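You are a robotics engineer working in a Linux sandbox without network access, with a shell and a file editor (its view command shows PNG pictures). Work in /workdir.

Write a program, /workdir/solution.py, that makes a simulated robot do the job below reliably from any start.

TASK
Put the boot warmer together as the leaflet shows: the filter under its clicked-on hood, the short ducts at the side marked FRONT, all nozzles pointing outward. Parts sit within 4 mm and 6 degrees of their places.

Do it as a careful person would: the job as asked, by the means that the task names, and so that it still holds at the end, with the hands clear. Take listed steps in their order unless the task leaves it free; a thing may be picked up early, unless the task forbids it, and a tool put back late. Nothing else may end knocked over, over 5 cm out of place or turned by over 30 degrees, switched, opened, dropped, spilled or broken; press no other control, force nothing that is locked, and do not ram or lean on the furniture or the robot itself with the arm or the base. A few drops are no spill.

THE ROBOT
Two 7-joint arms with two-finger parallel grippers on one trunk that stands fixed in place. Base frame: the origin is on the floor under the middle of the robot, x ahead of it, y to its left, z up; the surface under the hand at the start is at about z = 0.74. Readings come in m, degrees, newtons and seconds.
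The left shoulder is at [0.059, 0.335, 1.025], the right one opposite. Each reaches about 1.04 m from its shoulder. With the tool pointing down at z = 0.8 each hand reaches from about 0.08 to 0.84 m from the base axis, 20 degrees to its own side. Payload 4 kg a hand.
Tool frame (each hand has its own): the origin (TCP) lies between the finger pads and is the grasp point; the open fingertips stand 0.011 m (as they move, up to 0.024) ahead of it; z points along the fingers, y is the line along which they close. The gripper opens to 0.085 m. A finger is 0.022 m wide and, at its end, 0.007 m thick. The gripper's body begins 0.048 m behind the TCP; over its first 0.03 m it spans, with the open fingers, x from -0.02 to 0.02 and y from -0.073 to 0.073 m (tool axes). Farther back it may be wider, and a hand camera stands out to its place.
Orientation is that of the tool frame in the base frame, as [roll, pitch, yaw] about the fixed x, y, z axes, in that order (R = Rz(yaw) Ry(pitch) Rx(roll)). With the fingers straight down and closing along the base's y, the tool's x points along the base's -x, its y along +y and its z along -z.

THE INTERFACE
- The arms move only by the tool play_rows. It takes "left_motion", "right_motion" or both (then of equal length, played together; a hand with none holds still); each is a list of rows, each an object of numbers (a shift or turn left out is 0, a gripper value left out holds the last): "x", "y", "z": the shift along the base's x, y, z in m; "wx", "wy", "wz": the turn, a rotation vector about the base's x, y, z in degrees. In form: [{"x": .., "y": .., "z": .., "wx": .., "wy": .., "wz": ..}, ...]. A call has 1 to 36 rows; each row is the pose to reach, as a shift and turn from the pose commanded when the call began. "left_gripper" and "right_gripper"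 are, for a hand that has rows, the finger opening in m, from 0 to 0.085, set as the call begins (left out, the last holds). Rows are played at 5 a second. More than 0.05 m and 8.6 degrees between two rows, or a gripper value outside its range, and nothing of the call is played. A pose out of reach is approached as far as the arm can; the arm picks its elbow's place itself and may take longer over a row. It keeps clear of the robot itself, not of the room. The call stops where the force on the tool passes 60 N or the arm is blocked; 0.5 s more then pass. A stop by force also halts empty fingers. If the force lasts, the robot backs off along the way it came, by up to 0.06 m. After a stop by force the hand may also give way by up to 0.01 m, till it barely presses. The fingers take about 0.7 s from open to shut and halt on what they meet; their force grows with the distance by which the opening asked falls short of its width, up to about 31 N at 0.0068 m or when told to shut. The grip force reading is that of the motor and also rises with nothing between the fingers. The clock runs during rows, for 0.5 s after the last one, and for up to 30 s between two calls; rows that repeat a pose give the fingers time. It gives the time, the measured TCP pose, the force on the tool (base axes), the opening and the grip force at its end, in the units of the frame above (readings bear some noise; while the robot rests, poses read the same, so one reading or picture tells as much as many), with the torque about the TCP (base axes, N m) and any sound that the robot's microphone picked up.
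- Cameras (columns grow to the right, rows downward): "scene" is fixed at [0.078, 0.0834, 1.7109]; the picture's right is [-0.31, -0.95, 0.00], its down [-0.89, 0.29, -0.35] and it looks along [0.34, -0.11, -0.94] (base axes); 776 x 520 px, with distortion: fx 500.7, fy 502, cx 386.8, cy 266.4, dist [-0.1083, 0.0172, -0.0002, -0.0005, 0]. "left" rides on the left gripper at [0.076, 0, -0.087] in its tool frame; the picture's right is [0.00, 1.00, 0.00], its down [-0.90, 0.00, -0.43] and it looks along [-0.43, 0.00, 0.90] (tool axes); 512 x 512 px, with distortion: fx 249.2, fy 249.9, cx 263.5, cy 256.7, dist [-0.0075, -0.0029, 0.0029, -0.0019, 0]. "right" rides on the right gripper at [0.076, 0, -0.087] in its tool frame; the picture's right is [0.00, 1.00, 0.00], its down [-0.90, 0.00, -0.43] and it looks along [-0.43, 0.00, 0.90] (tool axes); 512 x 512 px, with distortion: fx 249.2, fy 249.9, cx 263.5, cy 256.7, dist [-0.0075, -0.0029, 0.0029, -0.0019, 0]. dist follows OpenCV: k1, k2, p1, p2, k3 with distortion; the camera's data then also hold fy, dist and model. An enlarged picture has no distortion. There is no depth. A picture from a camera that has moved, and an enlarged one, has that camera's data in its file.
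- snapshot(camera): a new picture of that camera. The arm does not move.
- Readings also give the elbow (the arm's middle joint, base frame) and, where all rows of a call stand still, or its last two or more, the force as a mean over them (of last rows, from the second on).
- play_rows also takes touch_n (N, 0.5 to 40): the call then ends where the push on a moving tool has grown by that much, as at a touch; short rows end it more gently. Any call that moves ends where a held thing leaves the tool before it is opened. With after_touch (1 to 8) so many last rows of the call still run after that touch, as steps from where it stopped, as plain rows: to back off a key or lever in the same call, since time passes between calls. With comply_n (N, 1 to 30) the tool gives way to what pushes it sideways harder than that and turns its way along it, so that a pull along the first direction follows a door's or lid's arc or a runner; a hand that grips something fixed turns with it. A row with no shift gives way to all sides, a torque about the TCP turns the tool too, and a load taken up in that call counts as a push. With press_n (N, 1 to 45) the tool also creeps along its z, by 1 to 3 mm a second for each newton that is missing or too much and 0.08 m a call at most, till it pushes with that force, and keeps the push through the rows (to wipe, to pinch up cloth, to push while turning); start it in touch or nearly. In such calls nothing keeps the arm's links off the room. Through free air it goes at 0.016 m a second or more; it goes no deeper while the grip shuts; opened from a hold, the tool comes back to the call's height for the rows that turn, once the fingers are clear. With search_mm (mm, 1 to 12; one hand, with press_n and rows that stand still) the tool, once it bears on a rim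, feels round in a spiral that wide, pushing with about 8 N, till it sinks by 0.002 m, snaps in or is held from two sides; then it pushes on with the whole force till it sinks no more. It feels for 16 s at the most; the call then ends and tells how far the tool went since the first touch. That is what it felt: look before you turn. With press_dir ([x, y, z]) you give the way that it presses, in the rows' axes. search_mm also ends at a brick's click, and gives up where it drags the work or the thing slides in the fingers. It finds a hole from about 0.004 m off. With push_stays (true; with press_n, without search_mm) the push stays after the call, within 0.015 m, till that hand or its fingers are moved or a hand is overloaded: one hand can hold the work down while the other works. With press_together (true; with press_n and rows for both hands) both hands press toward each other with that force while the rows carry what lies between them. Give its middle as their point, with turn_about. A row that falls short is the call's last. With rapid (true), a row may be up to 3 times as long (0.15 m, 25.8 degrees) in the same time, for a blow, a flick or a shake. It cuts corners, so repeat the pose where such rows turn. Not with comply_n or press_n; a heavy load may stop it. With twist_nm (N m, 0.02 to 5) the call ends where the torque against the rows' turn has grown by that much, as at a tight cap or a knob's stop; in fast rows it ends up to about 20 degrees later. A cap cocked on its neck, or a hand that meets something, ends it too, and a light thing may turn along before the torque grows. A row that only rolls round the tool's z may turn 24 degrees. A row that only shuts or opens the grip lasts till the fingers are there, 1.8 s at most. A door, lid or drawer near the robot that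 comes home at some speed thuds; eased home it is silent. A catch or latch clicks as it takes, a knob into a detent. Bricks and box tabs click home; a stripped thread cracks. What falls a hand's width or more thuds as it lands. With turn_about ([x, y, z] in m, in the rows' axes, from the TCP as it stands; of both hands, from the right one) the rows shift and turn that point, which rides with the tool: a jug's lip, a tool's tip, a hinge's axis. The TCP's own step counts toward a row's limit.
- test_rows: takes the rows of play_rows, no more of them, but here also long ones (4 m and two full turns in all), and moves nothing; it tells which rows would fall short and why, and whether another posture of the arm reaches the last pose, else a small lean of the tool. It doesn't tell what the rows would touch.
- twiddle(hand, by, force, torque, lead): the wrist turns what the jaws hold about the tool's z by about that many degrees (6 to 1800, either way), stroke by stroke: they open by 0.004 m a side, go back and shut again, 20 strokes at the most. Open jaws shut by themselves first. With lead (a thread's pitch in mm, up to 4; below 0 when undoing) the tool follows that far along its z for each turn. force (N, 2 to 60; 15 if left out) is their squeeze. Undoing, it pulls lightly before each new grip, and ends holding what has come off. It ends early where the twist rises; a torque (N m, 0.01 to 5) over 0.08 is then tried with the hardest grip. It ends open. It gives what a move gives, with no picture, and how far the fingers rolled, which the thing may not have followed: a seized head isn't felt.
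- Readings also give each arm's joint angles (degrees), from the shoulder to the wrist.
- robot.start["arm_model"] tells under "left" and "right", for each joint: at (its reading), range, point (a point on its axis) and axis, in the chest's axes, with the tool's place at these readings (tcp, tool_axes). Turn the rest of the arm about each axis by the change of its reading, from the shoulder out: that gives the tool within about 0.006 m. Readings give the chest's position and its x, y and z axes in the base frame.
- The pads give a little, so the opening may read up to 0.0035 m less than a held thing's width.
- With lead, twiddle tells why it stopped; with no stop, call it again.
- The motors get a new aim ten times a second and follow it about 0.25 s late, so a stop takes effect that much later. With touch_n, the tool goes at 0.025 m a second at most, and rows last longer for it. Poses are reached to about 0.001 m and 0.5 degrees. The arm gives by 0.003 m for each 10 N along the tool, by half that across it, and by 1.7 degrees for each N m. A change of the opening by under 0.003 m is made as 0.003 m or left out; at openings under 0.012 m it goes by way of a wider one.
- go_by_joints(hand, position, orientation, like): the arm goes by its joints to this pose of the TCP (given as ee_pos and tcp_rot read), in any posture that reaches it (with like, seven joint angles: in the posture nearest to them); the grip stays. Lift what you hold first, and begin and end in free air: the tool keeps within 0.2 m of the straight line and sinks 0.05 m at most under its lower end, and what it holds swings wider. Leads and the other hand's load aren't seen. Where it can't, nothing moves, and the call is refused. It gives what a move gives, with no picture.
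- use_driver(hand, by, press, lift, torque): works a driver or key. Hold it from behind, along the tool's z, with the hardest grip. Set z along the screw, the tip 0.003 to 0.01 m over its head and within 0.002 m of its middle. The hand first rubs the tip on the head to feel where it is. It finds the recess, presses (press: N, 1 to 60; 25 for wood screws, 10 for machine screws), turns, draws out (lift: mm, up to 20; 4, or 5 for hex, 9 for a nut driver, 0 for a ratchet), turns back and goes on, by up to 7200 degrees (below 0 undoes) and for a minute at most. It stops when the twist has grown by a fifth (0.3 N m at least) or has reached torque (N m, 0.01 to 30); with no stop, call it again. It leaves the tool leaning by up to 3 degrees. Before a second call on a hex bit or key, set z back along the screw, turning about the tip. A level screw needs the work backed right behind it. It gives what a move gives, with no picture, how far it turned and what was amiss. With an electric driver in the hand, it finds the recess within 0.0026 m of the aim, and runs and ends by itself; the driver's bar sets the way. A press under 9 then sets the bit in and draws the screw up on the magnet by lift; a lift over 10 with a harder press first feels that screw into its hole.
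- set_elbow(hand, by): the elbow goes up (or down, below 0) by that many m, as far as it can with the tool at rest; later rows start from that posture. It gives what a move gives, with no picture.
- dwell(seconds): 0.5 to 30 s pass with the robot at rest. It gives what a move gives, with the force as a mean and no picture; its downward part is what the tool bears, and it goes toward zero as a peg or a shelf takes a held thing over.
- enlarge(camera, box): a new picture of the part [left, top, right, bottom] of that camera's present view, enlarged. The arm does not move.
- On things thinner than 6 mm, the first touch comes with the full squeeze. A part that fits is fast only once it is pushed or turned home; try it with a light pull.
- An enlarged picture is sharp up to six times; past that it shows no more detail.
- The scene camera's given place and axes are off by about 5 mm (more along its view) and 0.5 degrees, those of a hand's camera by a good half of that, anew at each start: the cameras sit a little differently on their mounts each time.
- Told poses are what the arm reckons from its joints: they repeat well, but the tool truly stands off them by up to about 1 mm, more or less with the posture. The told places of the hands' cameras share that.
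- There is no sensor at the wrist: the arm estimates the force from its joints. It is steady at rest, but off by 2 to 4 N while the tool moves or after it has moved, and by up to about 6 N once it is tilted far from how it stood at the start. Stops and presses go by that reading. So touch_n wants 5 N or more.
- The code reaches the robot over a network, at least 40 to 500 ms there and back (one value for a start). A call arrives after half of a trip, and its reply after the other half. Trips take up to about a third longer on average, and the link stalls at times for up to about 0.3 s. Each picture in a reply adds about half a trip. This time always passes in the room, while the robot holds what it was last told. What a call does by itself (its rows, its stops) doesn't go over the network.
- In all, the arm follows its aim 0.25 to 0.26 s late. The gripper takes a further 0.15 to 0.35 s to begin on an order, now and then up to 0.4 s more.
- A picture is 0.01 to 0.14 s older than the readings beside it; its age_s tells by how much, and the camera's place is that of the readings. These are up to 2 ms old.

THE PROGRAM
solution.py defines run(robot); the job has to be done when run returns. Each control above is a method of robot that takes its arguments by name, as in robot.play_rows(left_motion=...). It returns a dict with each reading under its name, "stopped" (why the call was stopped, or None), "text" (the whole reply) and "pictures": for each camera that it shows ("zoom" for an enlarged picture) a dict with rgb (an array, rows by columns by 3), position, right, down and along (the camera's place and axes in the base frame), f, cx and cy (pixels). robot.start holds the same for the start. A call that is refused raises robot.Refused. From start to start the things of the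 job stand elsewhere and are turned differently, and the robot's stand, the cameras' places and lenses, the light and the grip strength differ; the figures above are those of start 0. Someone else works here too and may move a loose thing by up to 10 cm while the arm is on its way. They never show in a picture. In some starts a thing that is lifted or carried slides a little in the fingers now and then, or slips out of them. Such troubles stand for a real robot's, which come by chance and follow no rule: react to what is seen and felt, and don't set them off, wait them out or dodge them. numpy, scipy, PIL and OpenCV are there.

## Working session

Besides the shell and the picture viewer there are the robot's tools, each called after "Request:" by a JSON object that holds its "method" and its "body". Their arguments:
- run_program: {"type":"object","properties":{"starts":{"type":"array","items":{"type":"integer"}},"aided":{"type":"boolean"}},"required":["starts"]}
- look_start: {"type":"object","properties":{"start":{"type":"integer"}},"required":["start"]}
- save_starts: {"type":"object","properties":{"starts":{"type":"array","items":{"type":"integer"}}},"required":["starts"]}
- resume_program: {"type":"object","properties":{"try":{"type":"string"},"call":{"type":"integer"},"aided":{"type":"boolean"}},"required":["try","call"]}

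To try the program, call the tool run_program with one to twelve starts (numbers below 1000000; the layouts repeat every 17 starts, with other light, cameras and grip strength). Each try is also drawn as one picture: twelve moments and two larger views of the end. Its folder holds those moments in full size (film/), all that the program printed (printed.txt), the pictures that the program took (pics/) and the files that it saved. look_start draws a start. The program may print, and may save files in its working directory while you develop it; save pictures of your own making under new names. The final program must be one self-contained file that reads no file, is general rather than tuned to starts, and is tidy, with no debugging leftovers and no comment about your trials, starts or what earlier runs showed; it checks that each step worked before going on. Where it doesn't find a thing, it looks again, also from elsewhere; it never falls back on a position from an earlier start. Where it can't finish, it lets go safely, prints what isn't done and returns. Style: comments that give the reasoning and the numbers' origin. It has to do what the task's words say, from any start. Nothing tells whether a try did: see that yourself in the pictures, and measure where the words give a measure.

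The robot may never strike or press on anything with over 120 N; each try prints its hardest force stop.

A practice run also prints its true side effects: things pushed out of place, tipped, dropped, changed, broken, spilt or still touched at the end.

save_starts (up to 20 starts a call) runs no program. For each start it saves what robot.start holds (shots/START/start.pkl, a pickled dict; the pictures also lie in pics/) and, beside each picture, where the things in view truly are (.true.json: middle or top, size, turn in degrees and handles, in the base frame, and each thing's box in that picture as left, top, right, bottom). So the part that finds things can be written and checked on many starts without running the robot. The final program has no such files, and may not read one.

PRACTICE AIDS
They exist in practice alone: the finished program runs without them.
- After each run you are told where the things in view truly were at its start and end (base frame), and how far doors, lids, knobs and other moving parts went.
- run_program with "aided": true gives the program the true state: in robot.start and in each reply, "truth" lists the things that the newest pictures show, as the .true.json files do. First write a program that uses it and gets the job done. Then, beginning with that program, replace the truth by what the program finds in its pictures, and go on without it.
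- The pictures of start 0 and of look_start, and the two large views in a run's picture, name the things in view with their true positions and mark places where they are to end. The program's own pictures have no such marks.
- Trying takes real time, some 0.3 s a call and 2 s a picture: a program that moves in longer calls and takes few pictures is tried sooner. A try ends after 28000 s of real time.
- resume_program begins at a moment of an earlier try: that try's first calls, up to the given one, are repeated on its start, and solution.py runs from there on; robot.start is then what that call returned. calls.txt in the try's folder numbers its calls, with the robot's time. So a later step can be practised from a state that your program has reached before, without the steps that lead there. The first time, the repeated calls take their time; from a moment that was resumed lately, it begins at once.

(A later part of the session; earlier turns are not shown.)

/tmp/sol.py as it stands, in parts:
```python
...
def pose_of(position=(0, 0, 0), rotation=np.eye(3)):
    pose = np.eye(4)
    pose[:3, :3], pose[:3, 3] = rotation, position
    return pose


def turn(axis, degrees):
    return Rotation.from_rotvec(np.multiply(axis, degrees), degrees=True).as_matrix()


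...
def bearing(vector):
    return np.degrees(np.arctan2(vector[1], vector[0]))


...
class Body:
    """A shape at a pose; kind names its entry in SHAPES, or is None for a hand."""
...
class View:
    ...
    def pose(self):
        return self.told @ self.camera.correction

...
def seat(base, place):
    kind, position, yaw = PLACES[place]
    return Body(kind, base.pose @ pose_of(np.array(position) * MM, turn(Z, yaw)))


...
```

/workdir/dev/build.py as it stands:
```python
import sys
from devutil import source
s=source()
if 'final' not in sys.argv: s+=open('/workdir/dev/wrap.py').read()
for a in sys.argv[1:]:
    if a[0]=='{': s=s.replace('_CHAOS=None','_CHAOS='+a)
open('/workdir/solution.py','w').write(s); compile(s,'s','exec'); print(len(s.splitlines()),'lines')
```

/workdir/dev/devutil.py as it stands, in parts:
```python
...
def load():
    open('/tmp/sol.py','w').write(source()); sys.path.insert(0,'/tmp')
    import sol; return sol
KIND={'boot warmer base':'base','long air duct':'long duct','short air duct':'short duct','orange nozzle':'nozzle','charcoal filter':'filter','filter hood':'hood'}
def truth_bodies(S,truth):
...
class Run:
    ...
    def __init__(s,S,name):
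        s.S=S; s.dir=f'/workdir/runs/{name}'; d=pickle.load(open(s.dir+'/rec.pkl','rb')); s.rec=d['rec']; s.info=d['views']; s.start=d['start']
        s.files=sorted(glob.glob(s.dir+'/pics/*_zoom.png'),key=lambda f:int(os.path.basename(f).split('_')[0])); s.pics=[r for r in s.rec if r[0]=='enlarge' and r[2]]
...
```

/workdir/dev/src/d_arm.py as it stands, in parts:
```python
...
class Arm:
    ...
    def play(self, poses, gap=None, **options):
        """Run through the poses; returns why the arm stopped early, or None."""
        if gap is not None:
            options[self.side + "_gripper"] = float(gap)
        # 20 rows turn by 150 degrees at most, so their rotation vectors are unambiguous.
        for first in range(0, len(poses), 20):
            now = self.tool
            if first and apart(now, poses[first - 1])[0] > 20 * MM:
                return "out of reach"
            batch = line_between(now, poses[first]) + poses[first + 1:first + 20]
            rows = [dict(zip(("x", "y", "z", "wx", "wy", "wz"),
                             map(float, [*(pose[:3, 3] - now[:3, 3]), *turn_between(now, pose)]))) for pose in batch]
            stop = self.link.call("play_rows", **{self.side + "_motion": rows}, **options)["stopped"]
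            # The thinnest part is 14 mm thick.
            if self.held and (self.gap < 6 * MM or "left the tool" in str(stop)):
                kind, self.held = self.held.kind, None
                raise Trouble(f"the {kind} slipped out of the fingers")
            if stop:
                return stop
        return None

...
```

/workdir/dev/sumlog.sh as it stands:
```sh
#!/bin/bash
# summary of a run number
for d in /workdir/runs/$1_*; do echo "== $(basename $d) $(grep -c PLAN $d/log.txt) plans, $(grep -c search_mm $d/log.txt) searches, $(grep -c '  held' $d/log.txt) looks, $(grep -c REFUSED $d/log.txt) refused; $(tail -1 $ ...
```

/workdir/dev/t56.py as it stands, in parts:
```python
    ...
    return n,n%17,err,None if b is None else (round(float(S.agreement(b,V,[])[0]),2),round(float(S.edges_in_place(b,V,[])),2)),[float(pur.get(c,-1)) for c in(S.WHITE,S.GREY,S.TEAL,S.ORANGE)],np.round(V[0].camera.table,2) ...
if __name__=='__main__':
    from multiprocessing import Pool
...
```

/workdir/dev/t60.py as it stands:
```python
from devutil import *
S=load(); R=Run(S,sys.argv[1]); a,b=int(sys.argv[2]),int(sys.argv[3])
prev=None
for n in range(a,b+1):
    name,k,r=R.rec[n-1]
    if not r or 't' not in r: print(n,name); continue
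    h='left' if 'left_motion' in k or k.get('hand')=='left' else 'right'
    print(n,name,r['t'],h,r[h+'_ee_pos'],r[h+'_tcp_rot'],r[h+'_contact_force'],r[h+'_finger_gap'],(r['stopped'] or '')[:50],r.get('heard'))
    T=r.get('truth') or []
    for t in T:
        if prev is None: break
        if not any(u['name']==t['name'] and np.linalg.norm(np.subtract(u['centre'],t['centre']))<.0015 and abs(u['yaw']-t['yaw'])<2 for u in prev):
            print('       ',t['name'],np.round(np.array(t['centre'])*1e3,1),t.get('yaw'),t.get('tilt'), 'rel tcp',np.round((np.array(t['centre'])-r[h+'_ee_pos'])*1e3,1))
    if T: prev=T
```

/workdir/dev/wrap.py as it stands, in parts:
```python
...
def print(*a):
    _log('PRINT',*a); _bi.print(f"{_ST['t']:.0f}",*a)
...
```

```bash
cd /workdir/dev && bash sumlog.sh 033; ls ../runs/033_start3415 ../runs/026_start3400; cat > endcheck.py <<'E'
"""End state against the leaflet, from the truth in rec.pkl (aided runs)."""
import sys,glob,pickle,numpy as np
from devutil import *
S=load()
K={'long air duct':'long duct','short air duct':'short duct','orange nozzle':'nozzle','charcoal filter':'filter','filter hood':'hood'}
def check(T):
    b=[t for t in T if t['name']=='boot warmer base'][0]
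    base=S.Body('base',S.pose_of([*b['centre'][:2],.74],S.turn(S.Z,b['yaw'])))
    out=[]
    for p in range(10):
        g=S.seat(base,p); c=[t for t in T if K.get(t['name'])==g.kind]
        t=min(c,key=lambda t:np.linalg.norm(np.array(t['centre'])-g.centre))
        per=360 if g.kind=='nozzle' else 180
        out.append((np.linalg.norm(np.array(t['centre'])-g.centre)*1e3,abs((t['yaw']-S.bearing(g.pose[:3,0])+per/2)%per-per/2),t.get('tilt',0)))
    return np.max(out,0).round(1),b
if __name__=='__main__':
  for d in sorted(glob.glob(f'/workdir/runs/{sys.argv[1]}_*')):
    rec=pickle.load(open(d+'/rec.pkl','rb'))
    rec=rec if isinstance(rec,list) else rec[-1]
    TT=[r['truth'] for n,k,r in rec if r and r.get('truth') and n=='play_rows']
    w,b=check(TT[-1]); b0=[t for t in TT[0] if t['name']=='boot warmer base'][0]
    print(d[-14:],'worst mm/yaw/tilt',w,'base moved',round(np.linalg.norm(np.subtract(b['centre'],b0['centre']))*1e3,1),b['yaw']-b0['yaw'])
E
PYTHONPATH=.:$PYTHONPATH python3 endcheck.py 033; grep -n "" ../runs/033_start3415/log.txt | sed -n 1,26p | cut -c1-330
```

```text
== 033_start3409 11 plans, 0 searches, 11 looks, 0 refused; [ 797.4 c419 p115] END real 739
== 033_start3410 10 plans, 0 searches, 11 looks, 0 refused; [ 857.2 c386 p111] END real 743
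== 033_start3411 10 plans, 1 searches, 12 looks, 0 refused; [ 817.1 c402 p114] END real 726
== 033_start3412 10 plans, 0 searches, 10 looks, 0 refused; [ 799.8 c387 p108] END real 781
== 033_start3413 10 plans, 0 searches, 11 looks, 0 refused; [ 758.0 c392 p111] END real 784
== 033_start3414 11 plans, 0 searches, 11 looks, 0 refused; [ 842.2 c419 p115] END real 759
== 033_start3415 11 plans, 0 searches, 11 looks, 0 refused; [ 970.8 c434 p121] END real 979
[ 201.4 c86 p30] PRINT Looking again: the hood is not as it was thought to be.
== 033_start3416 10 plans, 0 searches, 10 looks, 0 refused; [ 907.6 c399 p108] END real 777
== 033_start5020 11 plans, 0 searches, 11 looks, 0 refused; [ 922.0 c462 p129] END real 776
../runs/026_start3400:
calls.txt
film
film.png
pics
printed.txt
solution.py

../runs/033_start3415:
calls.txt
film
film.png
log.txt
pics
printed.txt
rec.pkl
solution.py
1:[  76.3 c42 p18] CAL [[-0.13, 1.59, -5.84, 0.18, -0.18, 0.31], [2.07, -1.04, 1.67, -0.42, 0.1, 0.03]] [0.66, 0.71]
2:[  87.9 c46 p20] SCENE 6 views; base [492.7, 18.8, 769.9] -97.7 seated [] [-0.17, -0.12, -0.11, -0.14, -0.15, -0.11, -0.06, -0.08, -0.03, -0.09] loose no[398,165,784]0/0.84 no[276,240,784]0/0.81 no[331,-162,784]0/0.87 no[316,-260,784]0/0.84 fi[346,79,765]0/0.79 lo[526,-156,800]0/0.70 sh[448,-290,773]0/0.76 lo[546,180,801]0/0.7
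3:[  87.9 c46 p20] PLAN place 0 filter direct left w 14.0 tilt 0 0 from [346.0, 79.0, 765.0] lean 0 to [493.0, 19.0, 787.0] lean 0 real 224
4:[ 141.7 c54 p22]   refit filter [0.7, 0.0, -0.0] 0.5 [0.91, 0.9, 0.9] vs truth [0.3, 0.2, -0.0] yaw -0.1 lean 0.0/0
5:[ 145.8 c56 p22]   feel -0.5 F [0.4, 0.1, 0.1]
6:[ 151.5 c60 p22]   gap 14.0
7:[ 153.3 c62 p23]   lift False [0.51, 0.49, 0.45, 0.54, 0.81, 0.9, 0.93]
8:[ 160.3 c66 p25]   refit base [0.1, 0.3, -0.0] 0.1 [0.93, 0.93, 0.92] vs truth [-0.3, 0.1, 1.9] yaw 0.2 lean 0.0/0
9:[ 160.3 c67 p26]   held [0.1, 0.0, 0.0] turn [-0.6, -0.2, 0.1] n 10 0.8 0.87 0.89 vs truth [0.2, 0.3, -0.1] yaw 0.3 lean 0.7/1
10:[ 172.8 c72 p26]   feel 6.3 F [1.0, 1.0, -0.5]
11:[ 176.3 c76 p28]   seated? filter 0.92 ([0.1, -0.6, 0.2], 0.2) vs truth [-0.2, -0.4, -0.0] yaw 0.2 lean 0.0/0
12:[ 176.3 c76 p28] PLAN place 1 hood direct left w 25.0 tilt 0 0 from [340.0, 7.0, 750.0] lean 0 to [493.0, 19.0, 806.0] lean 0 real 285
13:[ 201.4 c86 p30] PRINT Looking again: the hood is not as it was thought to be.
14:[ 281.4 c115 p38] SCENE 6 views; base [492.6, 18.8, 770.0] -97.7 seated [0] [0.75, -0.08, -0.12, -0.15, -0.17, -0.13, -0.06, -0.09, -0.05, -0.1] loose no[398,165,784]0/0.84 no[276,240,784]0/0.80 no[331,-163,784]0/0.85 no[316,-260,784]0/0.86 lo[526,-156,801]0/0.77 sh[448,-290,773]0/0.75 lo[546,180,800]0/0.71 ho[349,-50,750]0/0
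15:[ 281.4 c115 p38] PLAN place 1 hood direct right w 25.0 tilt 0 0 from [349.0, -50.0, 750.0] lean 0 to [493.0, 19.0, 806.0] lean 0 real 403
16:[ 336.7 c123 p40]   refit hood [-0.4, -0.1, -0.0] 0.2 [0.83, 0.83, 0.83] vs truth [-1.0, -0.7, 0.4] yaw -0.2 lean 0.0/0
17:[ 339.7 c124 p40]   feel -0.6 F [1.1, -1.5, 0.8]
18:[ 345.4 c128 p40]   gap 25.0
19:[ 347.2 c130 p41]   lift False [0.26, 0.24, 0.35, 0.26, 0.68, 0.93, 0.95]
20:[ 350.8 c133 p43]   refit base [0.0, 0.3, -0.0] 0.0 [0.9, 0.9, 0.89] vs truth [-0.3, 0.1, 1.9] yaw 0.3 lean 0.0/0
21:[ 350.8 c134 p44]   held [0.9, 0.1, 0.0] turn [-0.0, 0.4, -0.0] n 10 0.91 0.93 0.93 vs truth [-0.4, 0.1, 0.0] yaw -0.5 lean 0.4/0
22:[ 361.1 c138 p44]   feel 7.8 F [0.0, 0.3, 0.9]
23:[ 362.6 c139 p44]    play {'press_n': 12, 'press_dir': [0, 0, -1]} z [492.3, 19.3, 831.2] F [-1.3, -2.1, 11.4]   
24:[ 364.2 c140 p44]    play {'press_n': 20, 'press_dir': [0, 0, -1]} z [492.0, 19.2, 830.0] F [-5.1, -4.3, 19.8]  HEARD snap 
25:[ 365.8 c141 p44]    play {'press_n': 6, 'press_dir': [0, 0, -1]} z [492.0, 19.1, 830.0] F [-0.9, -0.4, 4.9]   
26:[ 369.8 c145 p46]   seated? hood 0.9 ([-0.2, -0.1, 0.5], 0.4) vs truth [-0.8, 0.0, -0.5] yaw 0.4 lean 0.0/0Traceback (most recent call last):
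  File "/workdir/dev/endcheck.py", line 19, in <module>
    rec=rec if isinstance(rec,list) else rec[-1]
                                         ~~~^^^^
KeyError: -1
```

```bash
cd /workdir/dev && sed -i "s/    rec=pickle.load(open(d+'\/rec.pkl','rb'))/    rec=Run(S,d.split('\/')[-1]).rec/; /isinstance(rec,list)/d" endcheck.py && PYTHONPATH=.:$PYTHONPATH python3 endcheck.py 033; grep -n -B14 -A6 search_mm ../runs/033_start3411/log.txt | cut -c1-250; PYTHONPATH=.:$PYTHONPATH python3 t60.py 033_start3415 76 86 | cut -c1-170
```

```text
/033_start3409 worst mm/yaw/tilt [1.3 1.  0. ] base moved 0.0 0.0
/033_start3410 worst mm/yaw/tilt [1.4 1.  0. ] base moved 0.0 0.0
/033_start3411 worst mm/yaw/tilt [1. 0. 0.] base moved 0.0 0.0
/033_start3412 worst mm/yaw/tilt [1.7 0.  0. ] base moved 0.0 0.0
/033_start3413 worst mm/yaw/tilt [1.7 1.  0. ] base moved 0.0 0.0
/033_start3414 worst mm/yaw/tilt [2.5 0.  0. ] base moved 1.0 0.0
/033_start3415 worst mm/yaw/tilt [1.3 1.  0. ] base moved 0.0 0.0
/033_start3416 worst mm/yaw/tilt [1.2 0.  0. ] base moved 0.0 0.0
/033_start5020 worst mm/yaw/tilt [1.2 1.  0. ] base moved 0.0 0.0
57-[ 405.6 c199 p60] PLAN place 5 short duct direct right w 44.6 tilt -40 -40 from [827.0, -125.0, 773.0] lean 0 to [536.0, 73.0, 813.0] lean 0 real 368
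58-[ 419.5 c203 p60]   swing left [-23. -12.  63. 129. -31.  93. -45.] [ 161.   11. -116.  128.  -33.   92.  -46.]
59-[ 437.8 c209 p62]   refit short duct [0.1, -0.6, -0.1] 0.4 [0.91, 0.92, 0.59] vs truth [-1.3, 0.5, -0.1] yaw 0.3 lean 0.0/0
60-[ 445.5 c213 p62]   feel -0.4 F [-0.7, 1.0, 1.3]
61-[ 451.5 c217 p62]   gap 44.5
62-[ 453.2 c219 p63]   lift False [0.4, 0.74, 0.74, 0.72, 0.76, 0.93, 0.93]
63-[ 463.9 c224 p65]   refit base [0.9, 0.6, -0.0] 0.1 [0.89, 0.89, 0.78] vs truth [-0.1, 0.1, 1.8] yaw -0.1 lean 0.0/0
64-[ 463.9 c225 p66]   held [-0.2, 0.0, -0.1] turn [0.0, -1.4, 0.0] n 20 0.92 0.85 0.89 vs truth [1.0, -0.9, 1.3] yaw -0.1 lean 1.5/0
65-[ 468.6 c229 p68]   refit base [0.0, 0.0, 0.0] 0.0 [0.83, 0.86, 0.88] vs truth [-0.1, 0.1, 1.8] yaw -0.1 lean 0.0/0
66-[ 468.6 c230 p69]   held [-0.5, -0.2, -0.4] turn [0.1, -1.1, -0.0] n 20 0.91 0.89 0.87 vs truth [1.1, -1.4, 0.7] yaw -0.1 lean 1.1/1
67-[ 477.7 c234 p69]   feel 22.5 F [-0.7, -1.3, 2.2]
68-[ 479.0 c237 p71]   refit base [0.0, 0.0, 0.0] 0.0 [0.86, 0.86, 0.86] vs truth [-0.1, 0.1, 1.8] yaw -0.1 lean 0.0/0
69-[ 479.0 c238 p72]   held [0.4, 0.0, 2.0] turn [-0.2, 1.9, -0.0] n 20 0.93 0.87 0.92 vs truth [0.3, 0.0, 0.1] yaw -0.0 lean 1.9/2
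70-[ 488.0 c242 p72]   feel 20.9 F [-1.2, -1.2, 3.1]
71:[ 491.4 c243 p72]    play {'press_n': 10, 'press_dir': [0, 0, -1], 'search_mm': 3} z [546.9, 62.4, 838.2] F [-0.4, -1.0, 1.7] stopped in row 4 (right hand): it sank and bears again, or is held from two sides; the com  ['the right tool went since t
72-[ 494.8 c247 p74]   seated? short duct 0.88 ([0.3, -0.2, -0.2], 0.4) vs truth [-0.1, 0.2, -0.3] yaw 0.2 lean 0.0/0
73-[ 494.8 c247 p74] PLAN place 6 nozzle direct left w 32.6 tilt 20 20 from [395.0, 165.0, 784.0] lean 0 to [693.0, 44.0, 929.0] lean 0 real 454
74-[ 526.7 c257 p76]   refit nozzle [-0.7, -0.7, -0.0] 0.2 [0.93, 0.94, 0.93] vs truth [-1.0, -1.2, -0.2] yaw 0.3 lean 0.0/0
75-[ 535.0 c261 p76]   feel 0.2 F [-0.5, -0.1, 4.5]
76-[ 540.8 c265 p76]   gap 32.5
77-[ 542.7 c267 p77]   lift False [0.14, 0.15, 0.25, 0.35, 0.51, 0.52, 0.8]
76 enlarge
77 go_by_joints 179.5 right [0.3789, -0.4054, 1.0898] [180.0, 55.0, -105.1] [0.9, -0.6, -1.3] 0.085  None
78 play_rows 180.9 right [0.3788, -0.4063, 1.0899] [180.0, 55.0, -105.1] [0.5, 0.2, -1.0] 0.085  None
79 play_rows 182.6 left [0.4924, 0.0185, 1.0202] [-179.5, -0.3, -7.7] [1.3, -1.2, -0.5] 0.0261  None
80 play_rows 184.0 left [0.4918, 0.0184, 1.1101] [-179.8, -0.1, -7.7] [-0.2, 0.1, -0.8] 0.0261  None
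81 go_by_joints 187.4 left [0.3396, 0.007, 1.1101] [179.9, 0.1, 15.5] [1.3, 0.7, -0.1] 0.0261  None
        silver stud [ 309. -592.  762.] -90.0 0 rel tcp [ -30.6 -599.  -348.1]
82 play_rows 188.7 left [0.34, 0.007, 1.11] [179.9, 0.1, 16.1] [1.3, 0.1, 0.0] 0.0261  None
83 play_rows 192.7 left [0.3398, 0.0076, 0.9706] [-179.9, -0.2, 15.6] [2.0, -0.6, 0.2] 0.0261  None
84 enlarge
85 play_rows 201.4 left [0.3397, 0.0073, 0.7968] [-179.9, -0.2, 15.6] [0.0, 0.9, 1.0] 0.0429  None
        filter hood [350. -49. 750.] 103.0 0 rel tcp [ 10.3 -56.3 -46.8]
        boot warmer leaflet [718.  47. 873.] -84.0 0 rel tcp [378.3  39.7  76.2]
86 enlarge
```

```bash
cd /workdir/dev && python3 build.py final && python3 /tmp/lint.py; cd .. && python3 -c "import ast;ast.parse(open('solution.py').read());print('ok')" && md5sum solution.py && grep -n -i "truth\|debug\|trial\|open(\|pickle\|start [0-9]\|earlier run\|TODO\|print(" solution.py; sed -n 1,60p solution.py
```

```text
1842 lines
unused def run
[]
[]
ok
dd34875d14798f184346e0cd20dc49b2  solution.py
1823:                print(f"Looking again: {trouble}.")
1838:        print("Not done: " + ", ".join(undone) if undone else "The boot warmer is put together.")
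"""Put the boot warmer together as its leaflet shows.

The hand cameras survey the table, and models of the base and the ten parts are
fitted to the pictures. The places are then filled in the leaflet's order. Every
pick and every insertion is preceded by a close look and followed by a check;
whatever fails a check leads to a new survey, and the work goes on from what is
really there. Lengths are in metres unless marked MM, angles in degrees, and a
pose is a 4 x 4 matrix in the robot's base frame.
"""
import collections
import contextlib
import copy
import functools
import heapq
import itertools

import cv2
import numpy as np
from scipy import ndimage
from scipy.spatial import ConvexHull
from scipy.spatial.transform import Rotation

MM = 0.001
TABLE_Z = 0.74
X, Y, Z = np.eye(3)
SIDE = {"left": 1, "right": -1}


class Trouble(Exception):
    """A step did not go as expected, so the table has to be looked over again."""


# ---------------------------------------------------------------- geometry

def pose_of(position=(0, 0, 0), rotation=np.eye(3)):
    pose = np.eye(4)
    pose[:3, :3], pose[:3, 3] = rotation, position
    return pose


def turn(axis, degrees):
    return Rotation.from_rotvec(np.multiply(axis, degrees), degrees=True).as_matrix()


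def shifted(pose, shift):
    return pose_of(shift) @ pose


def inverse(pose):
    return np.linalg.inv(pose)


def carry(pose, points):
    return points @ pose[:3, :3].T + pose[:3, 3]


def unit(vectors):
    return vectors / (np.linalg.norm(vectors, axis=-1, keepdims=True) + 1e-12)
```

Request:
{"method": "run_program", "body": {"starts": [3417,3418,3419,3420,3421,3422,3423,3424,3425]}}

```text
start 3417: the program ran to its end; ended at 713 s after 382 calls; force stops 0; side effects: none; picture: runs/034_start3417/film.png
truly, at the start (base frame, m): boot warmer base middle [0.524, 0.057, 0.768], turned -173.0 degrees; long air duct middle [0.55, 0.181, 0.8], turned -88.0 degrees; orange nozzle middle [0.441, 0.187, 0.784], turned -84.0 degrees; long air duct middle [0.518, -0.12, 0.8], turned -124.0 degrees; orange nozzle middle [0.456, -0.111, 0.784], turned -176.0 degrees; short air duct middle [0.56, 0.283, 0.773], turned -102.0 degrees; orange nozzle middle [0.34, 0.197, 0.784], turned -67.0 degrees; short air duct middle [0.61, -0.128, 0.773], turned -94.0 degrees; orange nozzle middle [0.402, -0.194, 0.784], turned -104.0 degrees; charcoal filter middle [0.354, 0.127, 0.765], turned -59.0 degrees; filter hood middle [0.365, -0.034, 0.75], turned -158.0 degrees; silver stud middle [0.359, -0.335, 0.762], turned -90.0 degrees; red heel stud middle [0.359, -0.38, 0.765], turned -90.0 degrees; short stud block middle [0.359, -0.38, 0.749], turned -90.0 degrees; yellow toe cleat middle [0.359, -0.425, 0.762], turned -90.0 degrees; boot warmer leaflet middle [0.788, 0.0, 0.873], turned -82.0 degrees
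truly, at the end (base frame, m): boot warmer base middle [0.524, 0.057, 0.768], turned -173.0 degrees; long air duct middle [0.465, 0.008, 0.84], turned -173.0 degrees; orange nozzle middle [0.454, 0.103, 0.874], turned -173.0 degrees; long air duct middle [0.592, 0.023, 0.84], turned -174.0 degrees; orange nozzle middle [0.582, 0.118, 0.874], turned -173.0 degrees; short air duct middle [0.456, 0.091, 0.813], turned -173.0 degrees; orange nozzle middle [0.593, 0.011, 0.929], turned 6.0 degrees; short air duct middle [0.583, 0.106, 0.813], turned 7.0 degrees; orange nozzle middle [0.467, -0.004, 0.929], turned 7.0 degrees; charcoal filter middle [0.524, 0.056, 0.787], turned 7.0 degrees; filter hood middle [0.524, 0.057, 0.807], turned -173.0 degrees; silver stud middle [0.359, -0.543, 0.762], turned -90.0 degrees; long stud block middle [0.359, -0.61, 0.749], turned -90.0 degrees; yellow toe cleat middle [0.359, -0.425, 0.762], turned -90.0 degrees; red heel stud middle [0.359, -0.38, 0.765], turned -90.0 degrees; black riser middle [0.429, -0.82, 0.761], turned -86.0 degrees
The boot warmer is put together.

start 3418: the program ran to its end; ended at 812 s after 388 calls; force stops 0; side effects: none; picture: runs/034_start3418/film.png
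truly, at the start (base frame, m): boot warmer base middle [0.467, 0.01, 0.768], turned -88.0 degrees; long air duct middle [0.516, 0.168, 0.8], turned -109.0 degrees; orange nozzle middle [0.407, 0.157, 0.784], turned -111.0 degrees; long air duct middle [0.581, -0.148, 0.8], turned 96.0 degrees; orange nozzle middle [0.485, -0.161, 0.784], turned -72.0 degrees; short air duct middle [0.403, 0.233, 0.773], turned -87.0 degrees; orange nozzle middle [0.305, 0.202, 0.784], turned -58.0 degrees; short air duct middle [0.537, -0.283, 0.773], turned -73.0 degrees; orange nozzle middle [0.382, -0.262, 0.784], turned -114.0 degrees; charcoal filter middle [0.285, 0.09, 0.765], turned 158.0 degrees; filter hood middle [0.279, -0.038, 0.75], turned -42.0 degrees; silver stud middle [0.309, -0.385, 0.762], turned -90.0 degrees; red heel stud middle [0.309, -0.43, 0.765], turned -90.0 degrees; short stud block middle [0.309, -0.43, 0.749], turned -90.0 degrees; yellow toe cleat middle [0.309, -0.475, 0.762], turned -90.0 degrees; boot warmer leaflet middle [0.746, -0.08, 0.873], turned -87.0 degrees
truly, at the end (base frame, m): boot warmer base middle [0.467, 0.01, 0.768], turned -88.0 degrees; long air duct middle [0.507, 0.075, 0.84], turned -88.0 degrees; orange nozzle middle [0.412, 0.072, 0.874], turned -89.0 degrees; long air duct middle [0.51, -0.053, 0.84], turned 92.0 degrees; orange nozzle middle [0.415, -0.055, 0.874], turned -89.0 degrees; short air duct middle [0.423, 0.073, 0.813], turned -89.0 degrees; orange nozzle middle [0.519, 0.076, 0.929], turned 92.0 degrees; short air duct middle [0.427, -0.055, 0.813], turned -89.0 degrees; orange nozzle middle [0.522, -0.052, 0.929], turned 92.0 degrees; charcoal filter middle [0.467, 0.01, 0.787], turned -88.0 degrees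; filter hood middle [0.467, 0.01, 0.807], turned 92.0 degrees; silver stud middle [0.309, -0.592, 0.762], turned -90.0 degrees; long stud block middle [0.309, -0.66, 0.749], turned -90.0 degrees; yellow toe cleat middle [0.309, -0.475, 0.762], turned -90.0 degrees; red heel stud middle [0.309, -0.43, 0.765], turned -90.0 degrees; short stud block middle [0.309, -0.43, 0.749], turned -90.0 degrees
The boot warmer is put together.

start 3419: the program ran to its end; ended at 1587 s after 713 calls; force stops 0; side effects: none; picture: runs/034_start3419/film.png
truly, at the start (base frame, m): boot warmer base middle [0.528, 0.06, 0.768], turned -99.0 degrees; long air duct middle [0.617, 0.21, 0.8], turned -116.0 degrees; orange nozzle middle [0.532, 0.23, 0.784], turned -99.0 degrees; long air duct middle [0.628, -0.1, 0.8], turned -110.0 degrees; orange nozzle middle [0.475, -0.092, 0.784], turned -86.0 degrees; short air duct middle [0.599, 0.31, 0.773], turned -116.0 degrees; orange nozzle middle [0.443, 0.238, 0.784], turned -78.0 degrees; short air duct middle [0.535, -0.157, 0.773], turned -53.0 degrees; orange nozzle middle [0.441, -0.228, 0.784], turned 110.0 degrees; charcoal filter middle [0.392, 0.115, 0.765], turned 131.0 degrees; filter hood middle [0.379, 0.005, 0.75], turned 18.0 degrees; silver stud middle [0.359, -0.335, 0.762], turned -90.0 degrees; red heel stud middle [0.359, -0.38, 0.765], turned -90.0 degrees; short stud block middle [0.359, -0.38, 0.749], turned -90.0 degrees; yellow toe cleat middle [0.359, -0.425, 0.762], turned -90.0 degrees
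truly, at the end (base frame, m): boot warmer base middle [0.528, 0.06, 0.768], turned -99.0 degrees; long air duct middle [0.58, 0.117, 0.84], turned -99.0 degrees; orange nozzle middle [0.592, 0.115, 0.929], turned 81.0 degrees; long air duct middle [0.56, -0.01, 0.84], turned -99.0 degrees; orange nozzle middle [0.572, -0.011, 0.929], turned 81.0 degrees; short air duct middle [0.497, 0.13, 0.813], turned 81.0 degrees; orange nozzle middle [0.466, 0.004, 0.874], turned -99.0 degrees; short air duct middle [0.478, 0.003, 0.813], turned -99.0 degrees; orange nozzle middle [0.485, 0.132, 0.874], turned -99.0 degrees; charcoal filter middle [0.529, 0.059, 0.787], turned -98.0 degrees; filter hood middle [0.528, 0.06, 0.807], turned 81.0 degrees; silver stud middle [0.359, -0.543, 0.762], turned -90.0 degrees; long stud block middle [0.359, -0.61, 0.749], turned -90.0 degrees; yellow toe cleat middle [0.359, -0.425, 0.762], turned -90.0 degrees; red heel stud middle [0.359, -0.38, 0.765], turned -90.0 degrees; black riser middle [0.429, -0.82, 0.761], turned -86.0 degrees
Looking again: the short duct slipped out of the fingers.
Looking again: the short duct is not as it was thought to be.
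Looking again: the short duct slipped out of the fingers.
The boot warmer is put together.

start 3420: the program ran to its end; ended at 758 s after 404 calls; force stops 0; side effects: none; picture: runs/034_start3420/film.png
truly, at the start (base frame, m): boot warmer base middle [0.555, 0.026, 0.768], turned -96.0 degrees; long air duct middle [0.569, 0.202, 0.8], turned -112.0 degrees; orange nozzle middle [0.361, 0.198, 0.784], turned 119.0 degrees; long air duct middle [0.534, -0.133, 0.8], turned -115.0 degrees; orange nozzle middle [0.412, -0.133, 0.784], turned -91.0 degrees; short air duct middle [0.676, 0.286, 0.773], turned -10.0 degrees; orange nozzle middle [0.482, 0.286, 0.784], turned -88.0 degrees; short air duct middle [0.656, -0.138, 0.773], turned -83.0 degrees; orange nozzle middle [0.449, -0.232, 0.784], turned -69.0 degrees; charcoal filter middle [0.418, 0.121, 0.765], turned 43.0 degrees; filter hood middle [0.33, 0.015, 0.75], turned -76.0 degrees; silver stud middle [0.359, -0.335, 0.762], turned -90.0 degrees; boot warmer leaflet middle [0.795, -0.027, 0.873], turned -89.0 degrees; red heel stud middle [0.359, -0.38, 0.765], turned -90.0 degrees; short stud block middle [0.359, -0.38, 0.749], turned -90.0 degrees; yellow toe cleat middle [0.359, -0.425, 0.762], turned -90.0 degrees
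truly, at the end (base frame, m): boot warmer base middle [0.555, 0.026, 0.768], turned -96.0 degrees; long air duct middle [0.603, 0.085, 0.84], turned -96.0 degrees; orange nozzle middle [0.508, 0.095, 0.874], turned -96.0 degrees; long air duct middle [0.59, -0.042, 0.84], turned 84.0 degrees; orange nozzle middle [0.495, -0.032, 0.874], turned -96.0 degrees; short air duct middle [0.52, 0.094, 0.813], turned 84.0 degrees; orange nozzle middle [0.615, 0.084, 0.929], turned 84.0 degrees; short air duct middle [0.506, -0.033, 0.813], turned -96.0 degrees; orange nozzle middle [0.601, -0.044, 0.929], turned 84.0 degrees; charcoal filter middle [0.555, 0.026, 0.787], turned 84.0 degrees; filter hood middle [0.555, 0.026, 0.807], turned 84.0 degrees; silver stud middle [0.359, -0.542, 0.762], turned -90.0 degrees; long stud block middle [0.359, -0.61, 0.749], turned -90.0 degrees; yellow toe cleat middle [0.359, -0.425, 0.762], turned -90.0 degrees; red heel stud middle [0.359, -0.38, 0.765], turned -90.0 degrees; black riser middle [0.429, -0.82, 0.761], turned -86.0 degrees
The boot warmer is put together.

start 3421: the program ran to its end; ended at 871 s after 394 calls; force stops 0; side effects: none; picture: runs/034_start3421/film.png
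truly, at the start (base frame, m): boot warmer base middle [0.548, -0.091, 0.768], turned 95.0 degrees; long air duct middle [0.575, 0.07, 0.8], turned -53.0 degrees; orange nozzle middle [0.45, 0.089, 0.784], turned 92.0 degrees; long air duct middle [0.603, -0.253, 0.8], turned -124.0 degrees; orange nozzle middle [0.422, -0.284, 0.784], turned 84.0 degrees; short air duct middle [0.541, 0.141, 0.773], turned -66.0 degrees; orange nozzle middle [0.332, 0.08, 0.784], turned -60.0 degrees; short air duct middle [0.589, -0.357, 0.773], turned 140.0 degrees; orange nozzle middle [0.318, -0.286, 0.784], turned -64.0 degrees; charcoal filter middle [0.353, 0.001, 0.765], turned -77.0 degrees; filter hood middle [0.385, -0.108, 0.75], turned -124.0 degrees; silver stud middle [0.359, -0.485, 0.762], turned -90.0 degrees; red heel stud middle [0.359, -0.53, 0.765], turned -90.0 degrees; short stud block middle [0.359, -0.53, 0.749], turned -90.0 degrees; yellow toe cleat middle [0.359, -0.575, 0.762], turned -90.0 degrees; boot warmer leaflet middle [0.769, -0.118, 0.873], turned -85.0 degrees
truly, at the end (base frame, m): boot warmer base middle [0.549, -0.091, 0.768], turned 95.0 degrees; long air duct middle [0.513, -0.159, 0.84], turned -84.0 degrees; orange nozzle middle [0.501, -0.16, 0.929], turned -84.0 degrees; long air duct middle [0.501, -0.031, 0.84], turned -85.0 degrees; orange nozzle middle [0.597, -0.022, 0.874], turned 95.0 degrees; short air duct middle [0.596, -0.151, 0.813], turned -85.0 degrees; orange nozzle middle [0.489, -0.033, 0.929], turned -85.0 degrees; short air duct middle [0.585, -0.023, 0.813], turned 95.0 degrees; orange nozzle middle [0.608, -0.15, 0.874], turned 95.0 degrees; charcoal filter middle [0.549, -0.091, 0.787], turned -85.0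 degrees; filter hood middle [0.549, -0.091, 0.807], turned -85.0 degrees; yellow toe cleat middle [0.359, -0.575, 0.762], turned -90.0 degrees; red heel stud middle [0.359, -0.53, 0.765], turned -90.0 degrees; silver stud middle [0.359, -0.692, 0.762], turned -90.0 degrees; silver stud middle [0.359, -0.485, 0.762], turned -90.0 degrees; short stud block middle [0.359, -0.53, 0.749], turned -90.0 degrees
The boot warmer is put together.

start 3422: the program ran to its end; ended at 1101 s after 538 calls; force stops 0; side effects: none; picture: runs/034_start3422/film.png
truly, at the start (base frame, m): boot warmer base middle [0.64, 0.091, 0.768], turned -44.0 degrees; long air duct middle [0.595, 0.26, 0.8], turned -25.0 degrees; orange nozzle middle [0.404, 0.039, 0.784], turned -55.0 degrees; long air duct middle [0.806, -0.019, 0.8], turned -89.0 degrees; orange nozzle middle [0.648, -0.146, 0.784], turned -34.0 degrees; short air duct middle [0.421, 0.189, 0.773], turned -66.0 degrees; orange nozzle middle [0.344, 0.138, 0.784], turned -15.0 degrees; short air duct middle [0.87, -0.094, 0.773], turned 141.0 degrees; orange nozzle middle [0.743, -0.194, 0.784], turned -36.0 degrees; charcoal filter middle [0.496, -0.062, 0.765], turned 98.0 degrees; filter hood middle [0.55, -0.137, 0.75], turned -4.0 degrees; silver stud middle [0.774, -0.337, 0.762], turned -45.0 degrees; red heel stud middle [0.805, -0.368, 0.765], turned -45.0 degrees; short stud block middle [0.805, -0.368, 0.749], turned -45.0 degrees
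truly, at the end (base frame, m): boot warmer base middle [0.64, 0.091, 0.768], turned -44.0 degrees; long air duct middle [0.623, 0.166, 0.84], turned -44.0 degrees; orange nozzle middle [0.632, 0.174, 0.929], turned 136.0 degrees; long air duct middle [0.716, 0.076, 0.84], turned -44.0 degrees; orange nozzle middle [0.649, 0.008, 0.874], turned -44.0 degrees; short air duct middle [0.657, 0.016, 0.813], turned 136.0 degrees; orange nozzle middle [0.724, 0.085, 0.929], turned 136.0 degrees; short air duct middle [0.565, 0.105, 0.813], turned 136.0 degrees; orange nozzle middle [0.557, 0.097, 0.874], turned -44.0 degrees; charcoal filter middle [0.641, 0.091, 0.787], turned -44.0 degrees; filter hood middle [0.64, 0.091, 0.807], turned -44.0 degrees
Looking again: the long duct slipped out of the fingers.
The boot warmer is put together.

start 3423: the program ran to its end; ended at 1415 s after 567 calls; force stops 0; side effects: none; picture: runs/034_start3423/film.png
truly, at the start (base frame, m): boot warmer base middle [0.519, -0.109, 0.768], turned -86.0 degrees; long air duct middle [0.478, 0.042, 0.8], turned -130.0 degrees; orange nozzle middle [0.38, -0.007, 0.784], turned -113.0 degrees; long air duct middle [0.541, -0.26, 0.8], turned -71.0 degrees; orange nozzle middle [0.421, -0.27, 0.784], turned -77.0 degrees; short air duct middle [0.445, 0.145, 0.773], turned -21.0 degrees; orange nozzle middle [0.348, 0.13, 0.784], turned -113.0 degrees; short air duct middle [0.553, -0.385, 0.773], turned -159.0 degrees; orange nozzle middle [0.323, -0.305, 0.784], turned -121.0 degrees; charcoal filter middle [0.276, 0.047, 0.765], turned -95.0 degrees; filter hood middle [0.258, -0.117, 0.75], turned -71.0 degrees; silver stud middle [0.309, -0.485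, 0.762], turned -90.0 degrees; red heel stud middle [0.309, -0.53, 0.765], turned -90.0 degrees; short stud block middle [0.309, -0.53, 0.749], turned -90.0 degrees; yellow toe cleat middle [0.309, -0.575, 0.762], turned -90.0 degrees; boot warmer leaflet middle [0.74, -0.167, 0.873], turned -94.0 degrees
truly, at the end (base frame, m): boot warmer base middle [0.519, -0.109, 0.768], turned -86.0 degrees; long air duct middle [0.566, -0.17, 0.84], turned -86.0 degrees; orange nozzle middle [0.578, -0.168, 0.929], turned 94.0 degrees; long air duct middle [0.556, -0.042, 0.84], turned 95.0 degrees; orange nozzle middle [0.461, -0.049, 0.874], turned -85.0 degrees; short air duct middle [0.473, -0.048, 0.813], turned -86.0 degrees; orange nozzle middle [0.568, -0.041, 0.929], turned 95.0 degrees; short air duct middle [0.482, -0.175, 0.813], turned -86.0 degrees; orange nozzle middle [0.47, -0.177, 0.874], turned -86.0 degrees; charcoal filter middle [0.52, -0.108, 0.787], turned 94.0 degrees; filter hood middle [0.519, -0.109, 0.807], turned -86.0 degrees; yellow toe cleat middle [0.309, -0.575, 0.762], turned -90.0 degrees; red heel stud middle [0.309, -0.53, 0.765], turned -90.0 degrees; silver stud middle [0.309, -0.692, 0.762], turned -90.0 degrees; silver stud middle [0.309, -0.485, 0.762], turned -90.0 degrees; short stud block middle [0.309, -0.53, 0.749], turned -90.0 degrees
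Looking again: the hood slipped out of the fingers.
Looking again: the long duct slipped out of the fingers.
The boot warmer is put together.

start 3424: the program ran to its end; ended at 738 s after 398 calls; force stops 0; side effects: none; picture: runs/034_start3424/film.png
truly, at the start (base frame, m): boot warmer base middle [0.563, 0.115, 0.768], turned -100.0 degrees; long air duct middle [0.604, 0.272, 0.8], turned 96.0 degrees; orange nozzle middle [0.427, 0.275, 0.784], turned -79.0 degrees; long air duct middle [0.625, -0.055, 0.8], turned -102.0 degrees; orange nozzle middle [0.422, -0.032, 0.784], turned -86.0 degrees; short air duct middle [0.593, 0.337, 0.773], turned -90.0 degrees; orange nozzle middle [0.415, 0.36, 0.784], turned -100.0 degrees; short air duct middle [0.53, -0.136, 0.773], turned -82.0 degrees; orange nozzle middle [0.431, -0.136, 0.784], turned -103.0 degrees; charcoal filter middle [0.371, 0.086, 0.765], turned 103.0 degrees; filter hood middle [0.527, -0.036, 0.75], turned -79.0 degrees; silver stud middle [0.409, -0.285, 0.762], turned -90.0 degrees; boot warmer leaflet middle [0.823, 0.122, 0.873], turned -102.0 degrees; red heel stud middle [0.409, -0.33, 0.765], turned -90.0 degrees; short stud block middle [0.409, -0.33, 0.749], turned -90.0 degrees; yellow toe cleat middle [0.409, -0.375, 0.762], turned -90.0 degrees
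truly, at the end (base frame, m): boot warmer base middle [0.563, 0.115, 0.768], turned -100.0 degrees; long air duct middle [0.593, 0.044, 0.84], turned 80.0 degrees; orange nozzle middle [0.499, 0.061, 0.874], turned -100.0 degrees; long air duct middle [0.615, 0.17, 0.84], turned -100.0 degrees; orange nozzle middle [0.604, 0.042, 0.929], turned 80.0 degrees; short air duct middle [0.511, 0.059, 0.813], turned -100.0 degrees; orange nozzle middle [0.521, 0.188, 0.874], turned -100.0 degrees; short air duct middle [0.533, 0.185, 0.813], turned -100.0 degrees; orange nozzle middle [0.627, 0.168, 0.929], turned 80.0 degrees; charcoal filter middle [0.563, 0.115, 0.787], turned -100.0 degrees; filter hood middle [0.563, 0.115, 0.807], turned 80.0 degrees; silver stud middle [0.409, -0.493, 0.762], turned -90.0 degrees; long stud block middle [0.409, -0.56, 0.749], turned -90.0 degrees; black riser middle [0.479, -0.77, 0.761], turned -86.0 degrees; yellow toe cleat middle [0.409, -0.375, 0.762], turned -90.0 degrees; red heel stud middle [0.409, -0.33, 0.765], turned -90.0 degrees
The boot warmer is put together.

start 3425: the program ran to its end; ended at 782 s after 386 calls; force stops 0; side effects: none; picture: runs/034_start3425/film.png
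truly, at the start (base frame, m): boot warmer base middle [0.527, -0.114, 0.768], turned -96.0 degrees; long air duct middle [0.522, 0.04, 0.8], turned -175.0 degrees; orange nozzle middle [0.364, 0.068, 0.784], turned -72.0 degrees; long air duct middle [0.569, -0.265, 0.8], turned 125.0 degrees; orange nozzle middle [0.446, -0.282, 0.784], turned -90.0 degrees; short air duct middle [0.557, 0.161, 0.773], turned -77.0 degrees; orange nozzle middle [0.343, 0.14, 0.784], turned -118.0 degrees; short air duct middle [0.594, -0.359, 0.773], turned -86.0 degrees; orange nozzle middle [0.483, -0.409, 0.784], turned -69.0 degrees; charcoal filter middle [0.329, -0.08, 0.765], turned -67.0 degrees; filter hood middle [0.363, -0.286, 0.75], turned 41.0 degrees; silver stud middle [0.359, -0.485, 0.762], turned -90.0 degrees; red heel stud middle [0.359, -0.53, 0.765], turned -90.0 degrees; short stud block middle [0.359, -0.53, 0.749], turned -90.0 degrees; yellow toe cleat middle [0.359, -0.575, 0.762], turned -90.0 degrees; boot warmer leaflet middle [0.741, -0.196, 0.873], turned -92.0 degrees
truly, at the end (base frame, m): boot warmer base middle [0.527, -0.114, 0.768], turned -96.0 degrees; long air duct middle [0.576, -0.055, 0.84], turned 84.0 degrees; orange nozzle middle [0.481, -0.044, 0.874], turned -96.0 degrees; long air duct middle [0.562, -0.182, 0.84], turned 83.0 degrees; orange nozzle middle [0.588, -0.056, 0.929], turned 84.0 degrees; short air duct middle [0.492, -0.046, 0.813], turned -96.0 degrees; orange nozzle middle [0.467, -0.171, 0.874], turned -96.0 degrees; short air duct middle [0.479, -0.173, 0.813], turned -96.0 degrees; orange nozzle middle [0.573, -0.183, 0.929], turned 83.0 degrees; charcoal filter middle [0.527, -0.114, 0.787], turned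 -96.0 degrees; filter hood middle [0.527, -0.114, 0.807], turned 84.0 degrees; yellow toe cleat middle [0.359, -0.575, 0.762], turned -90.0 degrees; red heel stud middle [0.359, -0.53, 0.765], turned -90.0 degrees; silver stud middle [0.359, -0.692, 0.762], turned -90.0 degrees; silver stud middle [0.359, -0.485, 0.762], turned -90.0 degrees; short stud block middle [0.359, -0.53, 0.749], turned -90.0 degrees
The boot warmer is put together.
```

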